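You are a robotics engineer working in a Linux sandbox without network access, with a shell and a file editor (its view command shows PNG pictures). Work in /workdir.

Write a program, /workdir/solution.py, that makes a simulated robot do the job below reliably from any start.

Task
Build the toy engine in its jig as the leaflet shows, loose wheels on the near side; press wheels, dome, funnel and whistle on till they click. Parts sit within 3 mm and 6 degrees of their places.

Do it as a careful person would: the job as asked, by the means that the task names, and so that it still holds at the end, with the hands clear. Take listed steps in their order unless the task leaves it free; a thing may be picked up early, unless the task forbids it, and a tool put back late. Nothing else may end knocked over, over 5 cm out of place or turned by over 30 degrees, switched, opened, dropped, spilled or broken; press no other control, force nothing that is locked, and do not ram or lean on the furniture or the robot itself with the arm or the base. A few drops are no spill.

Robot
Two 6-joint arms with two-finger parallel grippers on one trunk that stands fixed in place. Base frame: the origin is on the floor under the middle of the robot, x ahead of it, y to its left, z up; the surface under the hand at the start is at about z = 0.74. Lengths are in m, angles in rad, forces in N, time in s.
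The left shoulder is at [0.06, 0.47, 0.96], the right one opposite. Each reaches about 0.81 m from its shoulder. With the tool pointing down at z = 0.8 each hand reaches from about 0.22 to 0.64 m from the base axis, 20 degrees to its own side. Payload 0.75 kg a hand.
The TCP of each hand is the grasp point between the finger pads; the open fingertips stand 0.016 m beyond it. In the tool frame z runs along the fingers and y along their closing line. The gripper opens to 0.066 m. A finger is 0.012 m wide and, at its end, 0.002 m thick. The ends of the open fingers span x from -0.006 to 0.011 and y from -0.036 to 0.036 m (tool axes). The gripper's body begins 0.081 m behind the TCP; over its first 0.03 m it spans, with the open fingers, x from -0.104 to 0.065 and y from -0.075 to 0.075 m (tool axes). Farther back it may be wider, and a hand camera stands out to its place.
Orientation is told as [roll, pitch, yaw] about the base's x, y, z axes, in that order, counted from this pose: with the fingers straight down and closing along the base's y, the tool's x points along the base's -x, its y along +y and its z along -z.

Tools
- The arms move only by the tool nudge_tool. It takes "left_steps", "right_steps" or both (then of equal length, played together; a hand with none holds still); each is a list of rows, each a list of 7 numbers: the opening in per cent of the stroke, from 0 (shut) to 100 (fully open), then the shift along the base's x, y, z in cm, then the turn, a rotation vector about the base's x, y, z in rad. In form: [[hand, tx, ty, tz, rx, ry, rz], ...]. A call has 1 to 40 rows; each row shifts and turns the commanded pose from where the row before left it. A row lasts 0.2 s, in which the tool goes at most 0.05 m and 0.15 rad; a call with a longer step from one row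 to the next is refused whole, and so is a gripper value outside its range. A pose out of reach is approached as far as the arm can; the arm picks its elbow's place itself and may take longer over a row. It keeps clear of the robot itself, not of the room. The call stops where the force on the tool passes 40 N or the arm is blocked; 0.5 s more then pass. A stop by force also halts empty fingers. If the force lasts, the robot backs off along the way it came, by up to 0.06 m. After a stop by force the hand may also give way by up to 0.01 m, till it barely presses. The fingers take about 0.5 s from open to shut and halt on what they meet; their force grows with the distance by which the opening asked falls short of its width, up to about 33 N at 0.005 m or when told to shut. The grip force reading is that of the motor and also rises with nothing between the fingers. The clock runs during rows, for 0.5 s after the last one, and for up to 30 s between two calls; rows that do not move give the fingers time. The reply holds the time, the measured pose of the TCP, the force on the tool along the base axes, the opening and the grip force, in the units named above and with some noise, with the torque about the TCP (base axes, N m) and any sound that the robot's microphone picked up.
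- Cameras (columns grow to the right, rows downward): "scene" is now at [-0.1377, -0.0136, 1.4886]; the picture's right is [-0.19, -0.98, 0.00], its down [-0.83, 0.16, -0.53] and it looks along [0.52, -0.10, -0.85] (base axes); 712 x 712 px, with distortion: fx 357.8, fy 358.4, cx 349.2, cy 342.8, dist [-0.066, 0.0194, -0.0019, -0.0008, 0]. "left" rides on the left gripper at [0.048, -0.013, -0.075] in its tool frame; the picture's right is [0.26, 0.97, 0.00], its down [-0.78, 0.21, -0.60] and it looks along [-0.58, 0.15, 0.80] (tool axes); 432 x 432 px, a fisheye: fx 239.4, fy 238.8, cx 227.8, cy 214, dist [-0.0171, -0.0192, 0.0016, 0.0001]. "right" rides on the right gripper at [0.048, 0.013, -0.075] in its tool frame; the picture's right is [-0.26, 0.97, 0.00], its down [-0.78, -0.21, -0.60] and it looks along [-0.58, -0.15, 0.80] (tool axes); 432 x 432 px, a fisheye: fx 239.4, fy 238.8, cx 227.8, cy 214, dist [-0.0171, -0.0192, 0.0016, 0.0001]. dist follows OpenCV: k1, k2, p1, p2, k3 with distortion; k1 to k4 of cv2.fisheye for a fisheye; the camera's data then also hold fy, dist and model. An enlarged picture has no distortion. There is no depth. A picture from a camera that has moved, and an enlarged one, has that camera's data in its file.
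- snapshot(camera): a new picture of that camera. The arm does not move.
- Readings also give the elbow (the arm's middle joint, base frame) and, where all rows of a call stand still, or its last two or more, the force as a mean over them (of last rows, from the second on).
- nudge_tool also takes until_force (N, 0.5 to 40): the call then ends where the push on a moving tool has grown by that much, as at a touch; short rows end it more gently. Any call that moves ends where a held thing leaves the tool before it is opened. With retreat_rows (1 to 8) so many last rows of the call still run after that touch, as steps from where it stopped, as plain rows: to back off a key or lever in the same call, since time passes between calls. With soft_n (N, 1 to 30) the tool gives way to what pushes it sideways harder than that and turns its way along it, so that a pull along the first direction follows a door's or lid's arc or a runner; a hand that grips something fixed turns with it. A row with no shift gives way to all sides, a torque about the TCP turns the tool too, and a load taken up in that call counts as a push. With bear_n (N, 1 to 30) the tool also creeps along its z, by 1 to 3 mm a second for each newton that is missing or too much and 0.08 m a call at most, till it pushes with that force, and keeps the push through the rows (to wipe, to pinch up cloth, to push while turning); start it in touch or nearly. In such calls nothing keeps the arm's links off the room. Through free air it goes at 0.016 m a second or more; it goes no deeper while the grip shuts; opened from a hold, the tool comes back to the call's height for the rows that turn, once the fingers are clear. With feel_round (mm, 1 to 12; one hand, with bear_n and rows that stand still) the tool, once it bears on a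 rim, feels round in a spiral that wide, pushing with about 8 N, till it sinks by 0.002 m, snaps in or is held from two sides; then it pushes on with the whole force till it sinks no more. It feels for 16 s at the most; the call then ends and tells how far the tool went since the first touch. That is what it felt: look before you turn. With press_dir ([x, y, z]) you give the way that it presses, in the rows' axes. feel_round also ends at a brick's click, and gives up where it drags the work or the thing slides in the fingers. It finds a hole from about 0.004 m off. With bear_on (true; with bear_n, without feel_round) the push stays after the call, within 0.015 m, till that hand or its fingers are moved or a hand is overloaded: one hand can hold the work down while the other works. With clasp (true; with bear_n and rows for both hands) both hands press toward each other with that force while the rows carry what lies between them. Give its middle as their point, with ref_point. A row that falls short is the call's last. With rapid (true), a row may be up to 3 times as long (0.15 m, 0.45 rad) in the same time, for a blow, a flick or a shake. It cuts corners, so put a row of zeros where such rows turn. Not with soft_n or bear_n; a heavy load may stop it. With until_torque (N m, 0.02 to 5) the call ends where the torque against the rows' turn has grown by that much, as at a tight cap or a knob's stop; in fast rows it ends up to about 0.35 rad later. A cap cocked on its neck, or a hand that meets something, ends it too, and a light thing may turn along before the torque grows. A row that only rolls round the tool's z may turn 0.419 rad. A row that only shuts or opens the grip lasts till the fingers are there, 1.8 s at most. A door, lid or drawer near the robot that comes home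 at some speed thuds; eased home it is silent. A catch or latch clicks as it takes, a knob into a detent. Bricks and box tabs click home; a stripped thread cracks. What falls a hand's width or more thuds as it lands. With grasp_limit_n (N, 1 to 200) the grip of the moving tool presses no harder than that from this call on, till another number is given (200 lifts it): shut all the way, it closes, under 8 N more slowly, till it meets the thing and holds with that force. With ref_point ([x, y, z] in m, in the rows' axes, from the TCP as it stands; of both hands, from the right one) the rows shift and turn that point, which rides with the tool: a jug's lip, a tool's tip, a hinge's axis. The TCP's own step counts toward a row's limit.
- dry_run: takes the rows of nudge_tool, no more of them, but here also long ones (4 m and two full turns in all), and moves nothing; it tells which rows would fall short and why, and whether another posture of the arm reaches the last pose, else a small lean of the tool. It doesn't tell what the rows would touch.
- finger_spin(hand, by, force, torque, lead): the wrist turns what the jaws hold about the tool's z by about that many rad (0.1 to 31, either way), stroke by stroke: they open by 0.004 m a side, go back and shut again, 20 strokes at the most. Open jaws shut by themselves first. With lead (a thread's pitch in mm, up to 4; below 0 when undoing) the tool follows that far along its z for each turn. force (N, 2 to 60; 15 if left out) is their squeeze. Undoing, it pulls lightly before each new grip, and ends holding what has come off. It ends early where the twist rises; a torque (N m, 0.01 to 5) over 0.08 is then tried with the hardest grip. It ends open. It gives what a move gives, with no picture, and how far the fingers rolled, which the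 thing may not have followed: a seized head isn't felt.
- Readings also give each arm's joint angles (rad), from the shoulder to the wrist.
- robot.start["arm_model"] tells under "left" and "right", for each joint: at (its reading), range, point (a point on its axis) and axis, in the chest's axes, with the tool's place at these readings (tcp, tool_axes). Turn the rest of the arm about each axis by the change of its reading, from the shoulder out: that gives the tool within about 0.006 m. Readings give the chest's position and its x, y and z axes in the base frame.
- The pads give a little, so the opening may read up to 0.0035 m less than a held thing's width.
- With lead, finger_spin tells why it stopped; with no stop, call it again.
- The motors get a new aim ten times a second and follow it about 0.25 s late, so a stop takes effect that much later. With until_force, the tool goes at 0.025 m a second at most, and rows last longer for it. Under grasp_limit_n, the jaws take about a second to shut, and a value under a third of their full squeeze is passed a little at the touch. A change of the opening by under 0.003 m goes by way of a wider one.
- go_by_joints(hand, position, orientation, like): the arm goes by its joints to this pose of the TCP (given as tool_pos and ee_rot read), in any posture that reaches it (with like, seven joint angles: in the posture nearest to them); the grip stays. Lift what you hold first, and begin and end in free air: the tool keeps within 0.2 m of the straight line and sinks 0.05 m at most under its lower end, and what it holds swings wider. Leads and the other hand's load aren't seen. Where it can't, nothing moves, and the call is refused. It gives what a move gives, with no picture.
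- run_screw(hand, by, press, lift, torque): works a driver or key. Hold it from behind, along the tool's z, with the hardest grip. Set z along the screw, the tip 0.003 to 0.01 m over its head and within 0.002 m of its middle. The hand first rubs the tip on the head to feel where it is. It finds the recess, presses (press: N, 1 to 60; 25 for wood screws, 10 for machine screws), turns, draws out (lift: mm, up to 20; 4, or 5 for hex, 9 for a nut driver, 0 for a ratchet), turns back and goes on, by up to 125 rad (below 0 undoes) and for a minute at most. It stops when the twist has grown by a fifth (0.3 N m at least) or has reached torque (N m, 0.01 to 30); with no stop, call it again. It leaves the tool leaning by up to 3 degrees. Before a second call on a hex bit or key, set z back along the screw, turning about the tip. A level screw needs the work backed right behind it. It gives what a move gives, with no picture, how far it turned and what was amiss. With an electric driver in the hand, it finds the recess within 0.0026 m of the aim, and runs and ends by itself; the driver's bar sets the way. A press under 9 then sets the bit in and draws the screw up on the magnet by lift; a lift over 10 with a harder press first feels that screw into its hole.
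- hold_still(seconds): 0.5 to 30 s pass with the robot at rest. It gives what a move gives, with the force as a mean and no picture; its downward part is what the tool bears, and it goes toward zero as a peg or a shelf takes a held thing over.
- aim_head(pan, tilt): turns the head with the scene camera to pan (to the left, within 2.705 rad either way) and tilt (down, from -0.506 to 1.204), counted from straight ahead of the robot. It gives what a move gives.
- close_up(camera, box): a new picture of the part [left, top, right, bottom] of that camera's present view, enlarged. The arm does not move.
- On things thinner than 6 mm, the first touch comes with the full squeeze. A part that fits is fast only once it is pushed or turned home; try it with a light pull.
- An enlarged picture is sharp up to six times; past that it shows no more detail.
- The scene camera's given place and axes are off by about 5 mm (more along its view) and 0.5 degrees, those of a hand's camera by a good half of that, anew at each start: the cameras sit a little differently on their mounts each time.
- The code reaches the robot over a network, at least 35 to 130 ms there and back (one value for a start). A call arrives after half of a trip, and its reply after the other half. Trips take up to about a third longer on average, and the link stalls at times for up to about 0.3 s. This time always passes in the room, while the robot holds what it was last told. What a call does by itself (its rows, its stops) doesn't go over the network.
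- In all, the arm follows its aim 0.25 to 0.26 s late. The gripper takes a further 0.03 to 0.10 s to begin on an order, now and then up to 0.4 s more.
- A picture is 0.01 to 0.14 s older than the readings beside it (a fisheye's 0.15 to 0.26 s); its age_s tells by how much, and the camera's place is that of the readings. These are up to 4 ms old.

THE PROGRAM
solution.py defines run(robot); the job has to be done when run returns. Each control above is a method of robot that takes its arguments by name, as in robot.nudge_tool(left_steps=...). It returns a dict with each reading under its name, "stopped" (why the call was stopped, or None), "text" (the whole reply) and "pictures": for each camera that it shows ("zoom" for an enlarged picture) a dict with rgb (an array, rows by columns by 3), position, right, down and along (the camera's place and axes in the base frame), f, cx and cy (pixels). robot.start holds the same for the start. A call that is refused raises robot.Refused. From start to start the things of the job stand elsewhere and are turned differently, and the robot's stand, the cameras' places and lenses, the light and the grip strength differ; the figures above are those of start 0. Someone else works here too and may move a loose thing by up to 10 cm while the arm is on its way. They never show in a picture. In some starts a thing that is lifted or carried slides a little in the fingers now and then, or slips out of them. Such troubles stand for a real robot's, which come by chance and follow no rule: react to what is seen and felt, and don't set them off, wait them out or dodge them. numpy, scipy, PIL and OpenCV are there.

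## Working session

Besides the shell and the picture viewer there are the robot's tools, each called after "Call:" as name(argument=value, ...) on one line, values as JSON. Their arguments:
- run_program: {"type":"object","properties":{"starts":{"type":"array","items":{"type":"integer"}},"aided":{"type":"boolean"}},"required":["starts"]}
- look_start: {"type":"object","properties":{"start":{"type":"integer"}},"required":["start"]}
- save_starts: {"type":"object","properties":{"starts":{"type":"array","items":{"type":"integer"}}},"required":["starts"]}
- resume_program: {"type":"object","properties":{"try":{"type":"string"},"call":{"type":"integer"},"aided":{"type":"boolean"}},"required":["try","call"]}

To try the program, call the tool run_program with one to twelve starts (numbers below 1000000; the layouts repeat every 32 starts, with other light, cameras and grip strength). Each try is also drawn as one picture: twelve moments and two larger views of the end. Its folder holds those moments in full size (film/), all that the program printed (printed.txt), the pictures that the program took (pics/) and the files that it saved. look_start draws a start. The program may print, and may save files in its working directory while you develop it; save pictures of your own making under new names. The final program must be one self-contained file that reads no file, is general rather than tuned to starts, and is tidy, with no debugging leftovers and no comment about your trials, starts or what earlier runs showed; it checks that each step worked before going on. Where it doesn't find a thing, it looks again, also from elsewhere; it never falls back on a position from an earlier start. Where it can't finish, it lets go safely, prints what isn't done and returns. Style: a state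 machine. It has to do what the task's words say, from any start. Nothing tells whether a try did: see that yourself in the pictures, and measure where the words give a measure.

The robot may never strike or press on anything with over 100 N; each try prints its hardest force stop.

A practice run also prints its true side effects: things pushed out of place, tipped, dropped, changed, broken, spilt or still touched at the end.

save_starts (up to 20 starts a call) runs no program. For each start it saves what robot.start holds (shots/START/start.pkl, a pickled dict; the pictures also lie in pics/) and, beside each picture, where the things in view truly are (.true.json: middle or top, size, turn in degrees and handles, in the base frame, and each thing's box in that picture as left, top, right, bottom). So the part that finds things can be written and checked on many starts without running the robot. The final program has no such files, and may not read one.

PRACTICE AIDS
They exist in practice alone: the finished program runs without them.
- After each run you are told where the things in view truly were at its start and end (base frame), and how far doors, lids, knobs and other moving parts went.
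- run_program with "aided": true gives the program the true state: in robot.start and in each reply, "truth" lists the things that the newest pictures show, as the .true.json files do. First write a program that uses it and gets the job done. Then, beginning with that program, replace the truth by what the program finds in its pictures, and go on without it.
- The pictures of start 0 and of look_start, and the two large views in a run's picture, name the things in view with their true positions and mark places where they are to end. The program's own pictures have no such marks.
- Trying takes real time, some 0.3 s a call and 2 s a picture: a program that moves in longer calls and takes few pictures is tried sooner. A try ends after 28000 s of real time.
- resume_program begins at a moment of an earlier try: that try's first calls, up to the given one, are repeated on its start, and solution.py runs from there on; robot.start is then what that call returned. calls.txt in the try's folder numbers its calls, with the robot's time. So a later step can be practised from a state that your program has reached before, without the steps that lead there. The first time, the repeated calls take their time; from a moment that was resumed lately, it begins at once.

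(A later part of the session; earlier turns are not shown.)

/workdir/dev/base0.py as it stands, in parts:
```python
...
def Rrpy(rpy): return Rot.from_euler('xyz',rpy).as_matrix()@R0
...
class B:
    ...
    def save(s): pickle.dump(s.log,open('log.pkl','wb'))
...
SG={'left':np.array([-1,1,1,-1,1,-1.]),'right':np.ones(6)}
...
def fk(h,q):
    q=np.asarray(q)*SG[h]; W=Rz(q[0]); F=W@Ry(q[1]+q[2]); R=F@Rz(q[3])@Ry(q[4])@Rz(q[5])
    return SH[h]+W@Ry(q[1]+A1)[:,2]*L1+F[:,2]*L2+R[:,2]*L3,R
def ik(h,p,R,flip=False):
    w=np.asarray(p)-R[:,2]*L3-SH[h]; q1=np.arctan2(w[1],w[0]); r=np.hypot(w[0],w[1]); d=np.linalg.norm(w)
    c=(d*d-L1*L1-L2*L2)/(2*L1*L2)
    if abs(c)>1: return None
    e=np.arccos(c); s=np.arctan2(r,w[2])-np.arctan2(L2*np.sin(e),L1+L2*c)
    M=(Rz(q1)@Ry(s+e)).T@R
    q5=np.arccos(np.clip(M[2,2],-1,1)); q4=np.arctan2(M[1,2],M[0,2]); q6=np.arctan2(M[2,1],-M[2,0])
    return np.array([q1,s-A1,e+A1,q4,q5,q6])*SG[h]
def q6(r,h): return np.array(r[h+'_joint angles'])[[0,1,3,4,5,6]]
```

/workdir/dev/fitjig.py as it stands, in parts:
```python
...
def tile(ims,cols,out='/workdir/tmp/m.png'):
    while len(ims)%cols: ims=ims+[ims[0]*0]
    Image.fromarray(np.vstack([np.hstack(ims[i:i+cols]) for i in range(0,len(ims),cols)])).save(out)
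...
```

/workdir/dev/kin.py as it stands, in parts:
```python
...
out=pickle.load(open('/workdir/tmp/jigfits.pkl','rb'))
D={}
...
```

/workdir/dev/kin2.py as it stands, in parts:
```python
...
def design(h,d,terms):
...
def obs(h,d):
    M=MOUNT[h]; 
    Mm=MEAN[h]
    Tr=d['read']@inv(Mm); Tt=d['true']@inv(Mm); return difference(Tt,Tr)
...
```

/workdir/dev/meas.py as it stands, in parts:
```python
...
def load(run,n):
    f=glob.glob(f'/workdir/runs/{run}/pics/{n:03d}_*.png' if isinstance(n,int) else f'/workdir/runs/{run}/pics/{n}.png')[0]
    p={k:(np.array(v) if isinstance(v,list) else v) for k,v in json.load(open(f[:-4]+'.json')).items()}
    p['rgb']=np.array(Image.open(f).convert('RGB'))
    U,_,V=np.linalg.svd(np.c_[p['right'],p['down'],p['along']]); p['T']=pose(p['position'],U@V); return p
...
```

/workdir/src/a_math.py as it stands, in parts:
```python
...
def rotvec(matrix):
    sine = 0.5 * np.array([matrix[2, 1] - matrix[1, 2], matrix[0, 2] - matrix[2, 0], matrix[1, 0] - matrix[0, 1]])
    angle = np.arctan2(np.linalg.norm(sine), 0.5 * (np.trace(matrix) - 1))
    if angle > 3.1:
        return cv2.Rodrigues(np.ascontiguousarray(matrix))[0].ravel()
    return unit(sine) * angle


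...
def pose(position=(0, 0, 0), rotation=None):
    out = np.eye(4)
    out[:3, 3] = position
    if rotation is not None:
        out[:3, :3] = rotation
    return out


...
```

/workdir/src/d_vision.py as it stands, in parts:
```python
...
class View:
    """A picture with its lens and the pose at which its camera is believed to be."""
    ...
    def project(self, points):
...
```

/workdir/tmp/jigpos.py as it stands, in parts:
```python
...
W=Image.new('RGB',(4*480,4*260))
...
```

```bash
cd /workdir && cat > dev/fr3.py <<'EOF'
exec(open('/workdir/dev/base0.py').read()); np.set_printoptions(precision=1,suppress=True,linewidth=190)
from scipy.optimize import least_squares
import cv2
from PIL import Image
img=np.full((6*130,1500,3),255,np.uint8)
for st in (0,1):
  L=pickle.load(open(f'/workdir/runs/007_start{st}/log.pkl','rb'))
  for h in ('left','right'):
    for n in range(3):
        E=[e for e in L if e['tag'] in(f'w{n}',)]
        q=np.array([ik(h,e['r'][h+'_tool_pos'],Rrpy(e['r'][h+'_ee_rot']))*SG[h] for e in E])*1e3; c=np.array([ik(h,*e['cmd'][h])*SG[h] for e in E])*1e3
        s=''
        for j in range(6):
            def res(x):
                lo,hi,k=x; p=np.clip(q[:-1,j],c[1:,j]+lo,c[1:,j]+hi); return p+k*(c[1:,j]+(lo+hi)/2-p)-q[1:,j]
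            r=least_squares(res,[np.percentile((q-c)[:,j],10),np.percentile((q-c)[:,j],90),.1],loss='soft_l1'); s+=' |%5.1f %4.1f k%.2f r%.1f'%((r.x[0]+r.x[1])/2,(r.x[1]-r.x[0])/2,r.x[2],r.fun.std())
            if st==0 and h=='right':
                for a,col in ((c,(255,0,0)),(q,(0,0,255))): cv2.polylines(img,[np.c_[n*500+np.arange(50)*10,j*130+65-(a[:,j]-c[:,j].mean())*1.1].astype(np.int32)],False,col,1,cv2.LINE_AA)
        print(st,h[0],n,s)
        if h=='right': print('   hold',[ (ik(h,e['r'][h+'_tool_pos'],Rrpy(e['r'][h+'_ee_rot']))*1e3-c[-1]).round(0).tolist() for e in [E[-1]]+[e for e in L if e['tag']==f'h{n}'][::2]])
Image.fromarray(img).save('/workdir/tmp/m.png')
EOF
python3 dev/fr3.py
```

```text
0 l 0  |  0.3  6.5 k0.51 r1.8 | 10.9  9.5 k0.07 r1.9 |  9.5 10.4 k0.35 r2.7 |  0.3  2.2 k-0.01 r2.1 | -0.4  5.3 k0.41 r2.9 | -0.2  2.7 k0.08 r2.8
0 l 1  |  0.4  3.4 k0.12 r1.6 | 18.5 14.2 k0.03 r1.8 | 10.4  6.2 k0.00 r3.6 | -4.9  8.6 k0.60 r2.3 |  0.5 10.1 k0.68 r3.8 |  0.8 27.6 k0.80 r3.0
0 l 2  | -0.0  3.6 k0.24 r2.4 | 10.9 10.9 k0.04 r2.0 |  7.3 10.4 k0.16 r3.1 | -2.5  4.7 k0.28 r2.3 |  3.9  6.7 k0.39 r3.1 | -0.2  2.7 k0.12 r3.6
0 r 0  |  0.5  4.2 k0.26 r2.6 | 11.4 13.2 k0.09 r2.2 |  8.1  9.8 k0.21 r3.2 |  0.8 19.8 k0.77 r1.8 |  1.8 13.2 k0.47 r2.7 | -0.0  6.1 k0.29 r3.5
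   hold [[-2.0, 26.0, -1.0, 3.0, 8.0, -1.0], [-3.0, 24.0, 0.0, 4.0, 6.0, -3.0], [-3.0, 22.0, 1.0, 4.0, 6.0, -2.0]]
0 r 1  | -0.8  1.9 k0.26 r1.4 | 18.7 16.3 k0.04 r1.9 |  8.4  9.0 k0.30 r3.3 |  4.6  4.2 k0.16 r2.5 |  0.9 18.0 k0.65 r3.2 | -1.4  3.9 k0.20 r3.5
   hold [[-0.0, 37.0, 10.0, 10.0, -4.0, -9.0], [-1.0, 35.0, 8.0, 11.0, -3.0, -8.0], [-1.0, 32.0, 7.0, 9.0, -5.0, -7.0]]
0 r 2  | -3.3  2.8 k-0.13 r2.9 | 12.2 10.9 k0.08 r2.1 |  7.9  8.5 k0.18 r1.9 |  2.1 10.3 k0.66 r2.6 | -2.1  7.8 k0.37 r2.4 | -3.7 15.6 k0.70 r4.1
   hold [[-3.0, 6.0, 19.0, 3.0, -8.0, -7.0], [-4.0, 6.0, 17.0, 2.0, -9.0, -8.0], [-5.0, 6.0, 14.0, 1.0, -7.0, -7.0]]
1 l 0  |  0.1  4.2 k0.13 r2.1 | 12.1 11.0 k0.05 r1.2 |  9.0  7.9 k0.20 r1.6 |  0.7  9.1 k0.54 r2.5 | -0.6 10.0 k0.50 r2.5 | -0.1  7.6 k0.72 r3.1
1 l 1  | -0.4  3.2 k0.14 r1.7 | 18.1 17.0 k0.07 r1.4 |  9.6  5.4 k-0.14 r2.9 | -4.8 10.6 k0.60 r2.7 |  1.5  6.7 k0.46 r3.3 |  0.5  8.3 k0.56 r3.4
1 l 2  | -0.8  3.9 k0.38 r1.8 |  9.4  9.1 k0.07 r1.1 |  6.8  8.8 k0.19 r1.7 | -3.1  4.1 k0.16 r2.3 |  5.5  7.4 k0.37 r2.4 | -0.6  4.3 k0.26 r3.2
1 r 0  | -0.2  3.6 k0.20 r1.7 | 12.5 10.9 k0.06 r1.3 |  7.3  6.2 k0.08 r1.8 |  0.5  3.8 k0.13 r2.0 |  0.1  5.2 k0.42 r2.2 | -0.2  4.2 k0.44 r2.9
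   hold [[-1.0, 23.0, 1.0, -0.0, 1.0, 7.0], [-1.0, 22.0, 2.0, -0.0, 1.0, 6.0], [-1.0, 20.0, 4.0, -1.0, -0.0, 6.0]]
1 r 1  | -1.4  2.8 k0.23 r1.4 | 21.3 14.9 k0.02 r1.4 |  5.6 11.8 k0.39 r2.8 |  4.2  5.4 k0.32 r2.8 |  2.7  9.8 k0.50 r3.6 | -2.6  4.8 k0.48 r3.7
   hold [[-1.0, 33.0, 13.0, 10.0, -4.0, -6.0], [-0.0, 32.0, 11.0, 7.0, -2.0, -2.0], [-2.0, 29.0, 8.0, 9.0, -1.0, -5.0]]
1 r 2  | -2.2  4.3 k0.26 r1.7 | 11.4 10.2 k0.10 r1.4 |  8.3  8.3 k0.12 r2.0 |  1.0 10.4 k0.53 r2.1 | -1.9  8.8 k0.47 r3.1 | -2.1  8.2 k0.62 r3.1
   hold [[-3.0, 7.0, 15.0, 5.0, -7.0, -7.0], [-4.0, 6.0, 14.0, 4.0, -8.0, -7.0], [-5.0, 7.0, 11.0, 6.0, -7.0, -9.0]]
```

View /workdir/tmp/m.png

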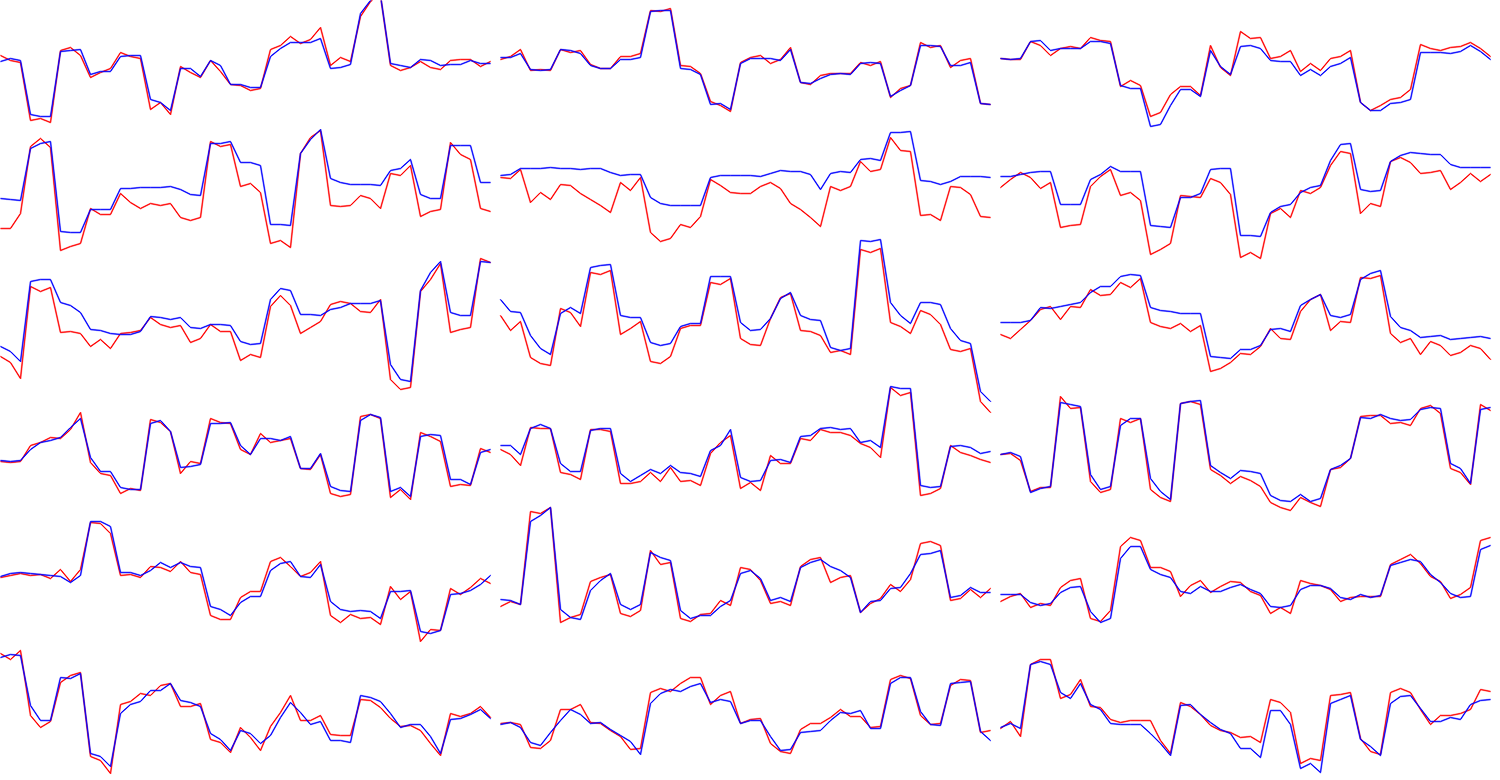

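```bash
cd /workdir && python3 - <<'EOF'
exec(open('/workdir/dev/base0.py').read()); np.set_printoptions(precision=2,suppress=True,linewidth=190)
L=pickle.load(open('/workdir/runs/006_start0/log.pkl','rb'))
E=[e['r'] for e in L if e['tag']=='fr']
for k in ('left_tool_pos','left_ee_rot','left_joint angles','left_elbow','left_force','left_finger_gap'):
    a=np.array([r[k] for r in E])[100:]; print(k,a.std(0)*1e3,np.diff(a,axis=0).std(0)*1e3/2**.5)
for r in E[100:108]: print(r['left_tool_pos'],r['left_ee_rot'],r['left_joint angles'])
L=pickle.load(open('/workdir/runs/007_start0/log.pkl','rb'))
for h in ('left','right'):
  E=[e['r'] for e in L if e['tag'][0]=='w']
  d=np.array([ik(h,r[h+'_tool_pos'],Rrpy(r[h+'_ee_rot']))-q6(r,h) for r in E])*1e3; print(h,d.mean(0),d.std(0))
  d=np.array([fk(h,q6(r,h))[0]-r[h+'_tool_pos'] for r in E])*1e3; print(h,d.mean(0),d.std(0))
  d=np.array([Rot.from_matrix(fk(h,q6(r,h))[1]@Rrpy(r[h+'_ee_rot']).T).as_rotvec() for r in E])*1e3; print(h,d.mean(0),d.std(0))
print([ (r['chest position'],r['chest axes'][0]) for r in E[::30]])
EOF
```

```text
left_tool_pos [0.   0.05 0.02] [0.   0.01 0.  ]
left_ee_rot [0.   0.   0.72] [0.  0.  0.1]
left_joint angles [0. 0. 0. 0. 0. 0. 0.] [0. 0. 0. 0. 0. 0. 0.]
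left_elbow [0. 0. 0.] [0. 0. 0.]
left_force [515.41 424.67 473.51] [507.94 421.43 450.45]
left_finger_gap 1.3877787807814457e-14 0.0
[0.2514, 0.5548, 1.131] [-0.021, -0.009, 0.002] [-0.438, -0.463, 0.0, 1.778, 0.023, 1.827, -0.433]
[0.2514, 0.5548, 1.131] [-0.021, -0.009, 0.002] [-0.438, -0.463, 0.0, 1.778, 0.023, 1.827, -0.433]
[0.2514, 0.5548, 1.131] [-0.021, -0.009, 0.002] [-0.438, -0.463, 0.0, 1.778, 0.023, 1.827, -0.433]
[0.2514, 0.5548, 1.131] [-0.021, -0.009, 0.002] [-0.438, -0.463, 0.0, 1.778, 0.023, 1.827, -0.433]
[0.2514, 0.5548, 1.131] [-0.021, -0.009, 0.002] [-0.438, -0.463, 0.0, 1.778, 0.023, 1.827, -0.433]
[0.2514, 0.5548, 1.131] [-0.021, -0.009, 0.002] [-0.438, -0.463, 0.0, 1.778, 0.023, 1.827, -0.433]
[0.2514, 0.5548, 1.131] [-0.021, -0.009, 0.002] [-0.438, -0.463, 0.0, 1.778, 0.023, 1.827, -0.433]
[0.2514, 0.5548, 1.131] [-0.021, -0.009, 0.002] [-0.438, -0.463, 0.0, 1.778, 0.023, 1.827, -0.433]Traceback (most recent call last):
  File "<stdin>", line 9, in <module>
IndexError: string index out of range
```

```bash
cd /workdir && python3 - <<'EOF'
exec(open('/workdir/dev/base0.py').read()); np.set_printoptions(precision=2,suppress=True,linewidth=190)
L=pickle.load(open('/workdir/runs/007_start0/log.pkl','rb'))
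for h in ('left','right'):
  E=[e['r'] for e in L if e['tag'][:1]=='w']
  d=np.array([ik(h,r[h+'_tool_pos'],Rrpy(r[h+'_ee_rot']))-q6(r,h) for r in E])*1e3; print(h,d.mean(0),d.std(0))
  d=np.array([fk(h,q6(r,h))[0]-r[h+'_tool_pos'] for r in E])*1e3; print(h,d.mean(0),d.std(0))
  d=np.array([Rot.from_matrix(fk(h,q6(r,h))[1]@Rrpy(r[h+'_ee_rot']).T).as_rotvec() for r in E])*1e3; print(h,d.mean(0),d.std(0))
print([ (r['chest position'],r['chest axes'][0]) for r in E[::50]])
E=[e for e in L if e['tag'] in('w0','h0')][-22:]; h='right'; c0=ik(h,*E[0]['cmd'][h])
for e in E: print(((ik(h,*e['cmd'][h])-c0)*1e3).round(0),((q6(e['r'],h)-c0)*1e3).round(0),e['r']['right_force'],e['r']['right_ft_torque'])
EOF
```

```text
left [ 0.11 -1.49  2.14 -0.71 -1.21  1.33] [0.78 0.85 0.99 0.94 1.07 1.18]
left [ 0.23 -0.24  0.03] [0.27 0.29 0.31]
left [ 0.11  0.86 -0.69] [0.9  1.09 1.13]
right [-0.02 -1.67  2.12 -0.54 -1.04  1.19] [0.73 0.79 0.98 0.99 1.06 1.29]
right [ 0.27  0.27 -0.05] [0.27 0.28 0.32]
right [-0.32  0.8   0.76] [1.01 1.02 1.03]
[([0.0, 0.0001, 0.96], [1.0, 0.0, 0.0]), ([0.0, 0.0001, 0.96], [1.0, 0.0, 0.0]), ([0.0, 0.0001, 0.96], [1.0, 0.0, 0.0])]
[0. 0. 0. 0. 0. 0.] [-2. -1. 10.  0. -3. -3.] [-2.2, -0.8, 0.0] [0.03, -0.21, -0.04]
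[11.  6.  6. 14. 10.  4.] [ 1.  8. 10. 14.  8. -3.] [-1.5, -0.5, 0.9] [-0.02, -0.14, -0.01]
[-24. -62.  21. -22. -39. -13.] [-27. -37.  13. -15. -25. -20.] [5.7, 1.2, 0.6] [0.02, 0.18, -0.07]
[-17. -63.  24. -25. -46. -14.] [-25. -39.  15. -19. -32. -20.] [6.7, 1.1, 0.9] [0.03, 0.23, -0.03]
[-20. -62.  22. -23. -39. -14.] [-23. -41.  19. -19. -34. -20.] [6.0, 1.2, 0.0] [0.05, 0.17, -0.05]
[ 20. -53.  15.  48. -42.  19.] [ 22. -43.  20.  46. -32.  20.] [-3.3, -0.6, -1.1] [-0.09, 0.14, 0.01]
[ 34. -56.  14.  50. -41.  18.] [ 36. -43.  19.  49. -34.  20.] [0.9, -0.1, -0.4] [0.0, 0.23, -0.01]
[ 41. -65.  25.  47. -47.  11.] [ 40. -43.  22.  47. -41.  15.] [5.5, 0.8, 0.8] [0.03, 0.2, -0.07]
[-24. -33. -47. -26. -13.   2.] [-22. -30. -36. -21. -17.   6.] [-5.5, -1.3, -1.5] [0.06, -0.13, -0.04]
[-29. -35. -56. -18. -25.  -6.] [-25. -27. -51. -17. -15.  -6.] [-3.7, -1.0, -0.6] [-0.05, 0.16, 0.0]
[-26. -26. -54. -27. -18.  -5.] [-25. -20. -51. -24. -17.  -6.] [-3.1, 0.0, -0.9] [0.08, -0.12, 0.0]
[-20. -73.  33.  33. -63.  -9.] [-18. -51.  32.  30. -53.  -6.] [5.5, 1.2, 0.1] [-0.11, 0.17, 0.03]
[-25. -68.  44.  30. -52. -21.] [-18. -55.  48.  32. -55. -15.] [4.4, 1.2, -0.1] [0.08, -0.17, -0.03]
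[-27. -66.  58.  26. -53. -32.] [-25. -55.  59.  30. -53. -31.] [1.5, 0.4, 0.6] [0.02, -0.19, 0.0]
[-20.  -5.  -4. -16. -15.   6.] [-23.  -6.  10.  -8. -18.   1.] [-5.4, -0.7, -1.8] [0.07, -0.17, 0.02]
[-18. -16.  -1. -13. -20.   3.] [-23.  -6.   6. -10. -17.   1.] [2.0, -0.5, 0.1] [-0.01, 0.18, -0.03]
[-18. -21.   0. -14. -13.   6.] [-20.  -6.   6. -14. -13.   4.] [0.6, 1.1, -1.7] [0.13, -0.19, 0.01]
[-25. -65.  63.  19.  -5.  13.] [-23. -39.  57.  14.  -8.   8.] [6.6, 1.1, -1.8] [-0.03, -0.22, 0.03]
[-20. -68.  60.  15. -11.   2.] [-23. -41.  57.  18.  -3.  -1.] [4.5, 1.3, -0.3] [-0.08, 0.06, 0.02]
[-20. -68.  60.  15. -11.   2.] [-23. -43.  57.  20.  -3.  -1.] [2.8, 0.2, -1.4] [-0.05, 0.06, 0.03]
[-20. -68.  60.  15. -11.   2.] [-23. -44.  59.  20.  -3.  -1.] [2.5, 0.0, -0.3] [0.01, 0.1, -0.01]
[-20. -68.  60.  15. -11.   2.] [-23. -44.  59.  18.  -3.  -1.] [2.5, 0.0, -1.1] [0.03, 0.04, -0.03]
```

```bash
cd /workdir && python3 - <<'EOF'
exec(open('/workdir/dev/base0.py').read())
import cv2
from PIL import Image
img=np.full((9*95,1500,3),255,np.uint8); h='right'
L=pickle.load(open('/workdir/runs/006_start0/log.pkl','rb'))
E=[e for e in L if e['tag']=='fr']; E=E[:115]+E[151:151+115]
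for n in range(2):
    F=E[n*115:(n+1)*115]
    q=np.array([np.r_[ik(h,e['r'][h+'_tool_pos'],Rrpy(e['r'][h+'_ee_rot'])),np.array(e['r'][h+'_tool_pos'])*2] for e in F])*1e3; c=np.array([np.r_[ik(h,*e['cmd'][h]),e['cmd'][h][0]*2] for e in F])*1e3
    for j in range(9):
        for a,col in ((c,(255,0,0)),(q,(0,0,255))): cv2.polylines(img,[np.c_[n*750+np.arange(115)*6.3,j*95+48-(a[:,j]-a[:,j].mean())*1.8].astype(np.int32)],False,col,1,cv2.LINE_AA)
Image.fromarray(img).save('/workdir/tmp/m.png')
EOF
```

```text
(no output)
```

View /workdir/tmp/m.png

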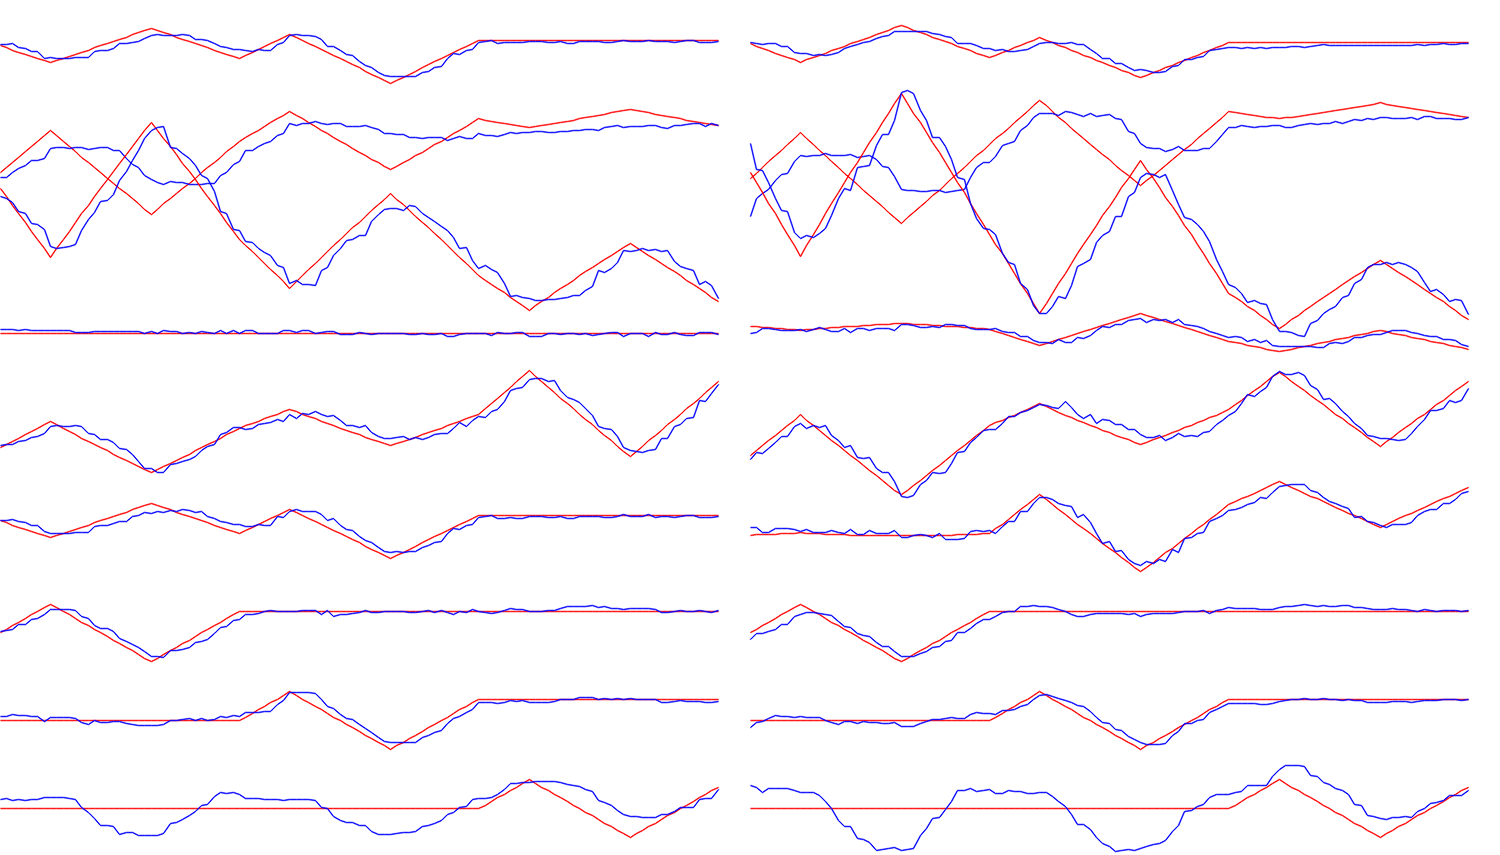

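```bash
cd /workdir && python3 - <<'EOF'
exec(open('/workdir/dev/base0.py').read()); np.set_printoptions(precision=1,suppress=True,linewidth=220)
h='right'
for st in (0,1):
  L=pickle.load(open(f'/workdir/runs/006_start{st}/log.pkl','rb'))
  E=[e for e in L if e['tag']=='fr']; F=E[151:151+115]
  q=np.array([ik(h,e['r'][h+'_tool_pos'],Rrpy(e['r'][h+'_ee_rot'])) for e in F])*1e3; c=np.array([ik(h,*e['cmd'][h]) for e in F])*1e3
  for a,b in ((9,38),(47,76)):
    print('cmd',np.diff(c,axis=0)[a+2])
    for j in (0,1,2,4,5): print(j,np.diff(q[a:b,j]).round().astype(int))
    print('dt',np.diff([e['r']['clock'] for e in F[a:b]]))
EOF
```

```text
cmd [ 1.3 -3.2  5.8  0.2 -2.9 -0.2]
0 [-1  0  0  0  1  2  1  1  1  0  2  1  0  2  0  0  0  0  0 -1  0 -2  0 -3  0  0 -1 -2]
1 [ 1  0  1 -1  0  0  1 -1  0  1 -2 -4  0 -5 -7 -1  0 -1  0  1  0 -1  0  0  1  7  6  3]
2 [ -1   2   3   7  10   5  -1  13   1   1  11   6   0   8  16   1  -1  -9  -6  -9   0  -5  -7 -10  -1 -13  -8  -6]
4 [ 2 -1  1 -6 -3 -4  1 -6 -1  0 -6 -2  0 -5 -8  0  1  6  3  4  0  1  5  6  1  5  3  4]
5 [-2  0  0  1 -1 -1  2 -2  0  2 -1  0  0  2 -4  0  1  1  0 -1  2 -3  0  0  0  4  0  0]
dt [0.8 0.9 0.8 0.8 0.9 0.8 0.9 0.8 0.9 0.8 0.8 0.9 0.8 0.9 0.9 0.8 0.9 0.8 0.8 0.9 0.8 0.9 0.8 0.9 0.8 0.9 0.8 1.1]
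cmd [-1.4 -3.1  5.5  1.1 -1.5 -2.7]
0 [ 0 -1  0  1 -1  0 -3 -3 -3  0 -2  0 -2 -2  0  0 -1  0  1  3  0  3  0  1  0  4  0  1]
1 [ 0 -1  2 -1 -1 -1  1 -1  1  0 -2  0 -7 -1 -6 -2 -1  0 -2  1  2 -2  0  0  1  0  4  4]
2 [  4   6  -1   8  10   2   2   9   4   2   8   0  11   2   8   2   0  -2   1  -9  -7  -7  -1  -3  -4  -5 -10  -7]
4 [-1 -1  4 -3 -4 -2  2 -5  2  0 -3  0 -3  0 -2 -2  0  1 -3  2  2 -1  1 -1  2  1  4  2]
5 [-1 -2 -1 -1 -6  2 -5 -6 -5  1 -5  0 -5 -2 -1  3 -1  3 -1  7 -2  7  1  2  1  6  2  2]
dt [0.9 0.8 0.9 0.8 0.9 0.8 0.9 0.8 0.9 0.8 0.8 0.9 0.8 1.  1.  0.8 0.9 0.8 0.9 0.8 0.8 0.9 0.8 0.9 0.8 0.9 0.8 0.9]
cmd [ 1.3 -3.2  5.8  0.2 -2.9 -0.2]
0 [ 0  0  0  1  0  1  1  2  1  3 -1  2  3  0  2  0 -1  0  0  1 -3 -1  0 -3  0 -1 -1 -3]
1 [ 0  1 -1 -2  2  0  1 -1 -3 -3 -2 -4 -3 -4 -4  0  0  0 -1  0  0 -1  0  1  3  1  3  4]
2 [ 2 -1 13 13  2  3  8  6  9  5  4  6  6  7  6  0 -1 -2 -5 -9  0 -5 -9 -8 -7  0 -6 -6]
4 [-1  1 -7 -9 -1  0 -2 -5 -3 -5  0 -2 -6 -4 -2  0  1  2  2  4  2  1  4  5  3  0  4  2]
5 [-1  1 -1  0 -4  0  2 -1 -1  2 -2 -2  3 -1  0  1 -3  0  1  0 -1  1  0  1 -1 -1  3 -2]
dt [0.8 0.8 0.9 0.8 0.8 0.9 0.8 0.8 0.8 0.9 0.8 0.9 0.8 0.8 0.9 0.8 0.8 0.9 0.8 0.8 0.9 0.8 0.8 0.9 0.8 0.8 0.8 0.9]
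cmd [-1.4 -3.1  5.5  1.1 -1.5 -2.7]
0 [ 0 -1  0  0 -1 -1 -3 -1 -1 -2  0 -1 -1 -1 -2 -1  0  0  1  1  1  2  0  1  3  1  2  0]
1 [ 0  1  0  0  1 -3  2 -1  0  1 -4 -5 -2 -2 -5  0 -1  1  0  0  1 -2  1  1 -1  1  2  2]
2 [  1   2   6   3   5  11   0   8   1   1  11   9   5   4   7  -1   1  -3  -2  -8 -14  -1  -6  -5  -7  -6  -4  -3]
4 [-1  1  0  0 -1 -6  3 -4  0  1 -5 -2 -2 -1 -3  2 -1  3  0  0  4 -1  2  2 -1  3  3  0]
5 [ 0 -4 -3 -2 -2 -3 -2 -4  0 -3 -2 -3 -3 -2 -5 -1  2 -1  3  6  4  2  1  1  4  3  4 -1]
dt [0.8 0.8 0.9 0.8 0.8 0.9 0.8 0.8 0.9 0.8 0.8 0.9 0.8 0.8 0.9 0.8 0.8 0.8 0.9 0.8 0.8 0.9 0.8 0.8 0.9 0.8 0.8 0.9]
```

```bash
cd /workdir && cat > dev/kin3.py <<'EOF'
exec(open("/workdir/dev/kin2.py").read().split("print('meas sd'")[0])
def go(own,sag,verbose=False):
  res=[]
  for st in out:
    J=out[st]['J']; flat=pose([*J[:2,3],.74],rot(Z*rotvec(J[:3,:3])[2]))@inv(J); A=[];y=[];W=[]
    for i,h in enumerate(HANDS):
        for d in D[st,h]:
            d=dict(d,true=flat@d['true']); a,pri,nm=design(h,d,['off','world','mount','sag']); row=np.zeros((6,50)); row[:,:6]=a[:,6:12]; row[:,6+22*i:28+22*i]=a
            A.append(row); y.append(obs(h,d)); W.append(np.linalg.inv(d['cov']+np.diag([.0002]*3+[.001]*3)**2))
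    p=np.r_[[.012,.012,.012,.02,.02,.03],[own]*3,[own]*3,[.002,.002,.003,.004,.004,.004],np.array([.003,.006,.01,.01])*sag]; p[3:6]=.04; pri=np.r_[.01,.01,.0005,.0005,.0005,.01,p,p]
    H=np.diag(1/pri**2)+sum(a.T@w@a for a,w in zip(A,W)); g=sum(a.T@w@b for a,w,b in zip(A,W,y)); x=np.linalg.solve(H,g)
    res+=[b-a@np.linalg.solve(H-a.T@w@a,g-a.T@w@b) for a,w,b in zip(A,W,y)]
    if verbose: print(st,(x[:6]*1e3).round(1),'\n',(x[6:].reshape(2,-1)*1e3).round(0))
  res=np.array(res); print(own,sag,'rms',np.sqrt((res**2).mean(0))*1e3,'med',np.median(abs(res),0)*1480)
for own in (1e-5,.001,.003):
    for sag in (1e-3,1): go(own,sag)
go(1e-5,1,True)
EOF
python3 dev/kin3.py
cat > tmp/t.py <<'EOF'
exec(open("/workdir/dev/fitjig.py").read().rsplit("if __name__",1)[0])
ims=[]
for st in (0,1,2,5,8,10):
    run=f'006_start{st}'; names=[f.split('/')[-1][:-4] for f in sorted(glob.glob(f'/workdir/runs/{run}/pics/*.png'))][3:]
    p=load(run,names[0]); v=View(p); J=pickle.load(open('/workdir/tmp/jigfits.pkl','rb'))[st]['J'][:3,3]; im=p['rgb'].copy()
    def line(a,b,c): cv2.polylines(im,[v.project(np.linspace(a,b,30)).round().astype(np.int32)],False,c,1)
    for x in (.15,.2): line([x,-.6,.833],[x,.6,.833],(255,255,0))
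    for dx in (.2,.25): line([J[0]+dx,J[1]-.6,.74],[J[0]+dx,J[1]+.6,.74],(255,0,0))
    for dy in (-.25,0,.25): line([J[0]+.2,J[1]+dy,.74],[J[0]+.3,J[1]+dy,1.0],(255,0,0))
    for dy in (-.6,.6): line([.2,J[1]+dy,.74],[.9,J[1]+dy,.74],(0,0,255))
    line([J[0]-.25,J[1]-.6,.74],[J[0]-.25,J[1]+.6,.74],(0,0,255))
    ims.append(im[60:480])
tile(ims,2)
EOF
python3 tmp/t.py
```

```text
1e-05 0.001 rms [1.28 0.89 1.24 5.14 6.59 2.65] med [0.86 0.77 1.01 3.59 4.82 2.48]
1e-05 1 rms [1.28 0.89 1.27 5.22 6.68 2.55] med [0.89 0.77 1.05 3.47 4.69 2.32]
0.001 0.001 rms [1.16 0.8  1.2  4.78 6.33 2.32] med [0.78 0.67 0.85 2.9  4.3  1.93]
0.001 1 rms [1.17 0.82 1.23 4.76 6.33 2.29] med [0.83 0.7  0.97 2.95 4.48 2.02]
0.003 0.001 rms [1.15 0.82 1.2  4.68 6.22 2.24] med [0.79 0.61 0.87 3.05 4.09 1.72]
0.003 1 rms [1.17 0.83 1.22 4.65 6.25 2.25] med [0.85 0.64 0.92 2.81 4.16 2.  ]
0 [ 2.9  3.9  0.5  0.4  0.4 -6.7] 
 [[  7.   6.  15. -16. -14. -35.   0.  -0.   0.   0.   0.   0.   0.  -1.  -4.  -5.  -3.   0.  -0.  -4.  -7.   5.]
 [ 27.   9.  -5. -76.   8.  -8.  -0.   0.  -0.  -0.   0.  -0.   0.  -2.   8.  -1.   5.   0.  -0.  -0.   9.   6.]]
1 [ 3.3 -1.1 -0.2  0.3  0.7  2.5] 
 [[ 14.   4.  -0. -36. -24.  56.  -0.  -0.   0.  -0.   0.   0.  -1.  -0.  -1.   2.   2.  -0.  -0.   1.  -4.   3.]
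 [  1.   9. -11.  -0.  -1.  -1.   0.   0.  -0.   0.   0.  -0.   0.  -4.   0.  -0.  -0.   1.  -0.   1.  -2.   1.]]
2 [  5.1  -0.4  -0.7  -0.1   1.  -10.8] 
 [[-28.   5.   6.  62.  45.   1.   0.   0.  -0.  -0.   0.  -0.   0.   3.  -0.   6.   5.  -1.   0.  -4.   2.  -6.]
 [ 15.   1.  -1. -22.  -5.   4.  -0.  -0.  -0.   0.   0.   0.  -2.  -2.   1.  -3.   1.   0.   0.   0.   7.  -5.]]
5 [ -7.2   6.3  -0.7   0.8   1.4 -10. ] 
 [[-10.  -3.  14.   1.   6.  -2.   0.   0.  -0.  -0.   0.  -0.   0.  -0.  -1.   3.   5.  -0.   1.  -2.   4.  -2.]
 [  2.  -3.  18.  34. -32. -28.  -0.  -0.  -0.   0.   0.   0.  -1.  -2.   1.  -3.   3.   0.   0.  -4.   2.   0.]]
8 [ 7.7 -3.2 -1.6 -1.6  0.3 -6.5] 
 [[-10.  -3.  -1.  35.   4.   4.   0.   0.  -0.  -0.   0.  -0.   1.   2.   3.   4.   0.  -0.   0.  -1.  -1.  -3.]
 [ 11.  -3.   9. -35. -12.  -5.  -0.  -0.  -0.   0.  -0.   0.  -2.   1.  -3.   4.   2.  -0.   0.  -1.   0.   4.]]
10 [ 2.2  5.1  0.3  1.1 -0.   0. ] 
 [[ -2.   8.   2. -10.   5. -10.   0.  -0.   0.   0.  -0.   0.  -3.   0.   0.  -0.   0.   0.  -0.   1.  -6.  -1.]
 [ 11.   4.   2. -17. -12. -23.  -0.   0.  -0.   0.   0.  -0.  -4.   0.   5.   9.  -3.  -0.  -0.   1.   0.   2.]]
1e-05 1 rms [1.28 0.89 1.27 5.22 6.68 2.55] med [0.89 0.77 1.05 3.47 4.69 2.32]
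```

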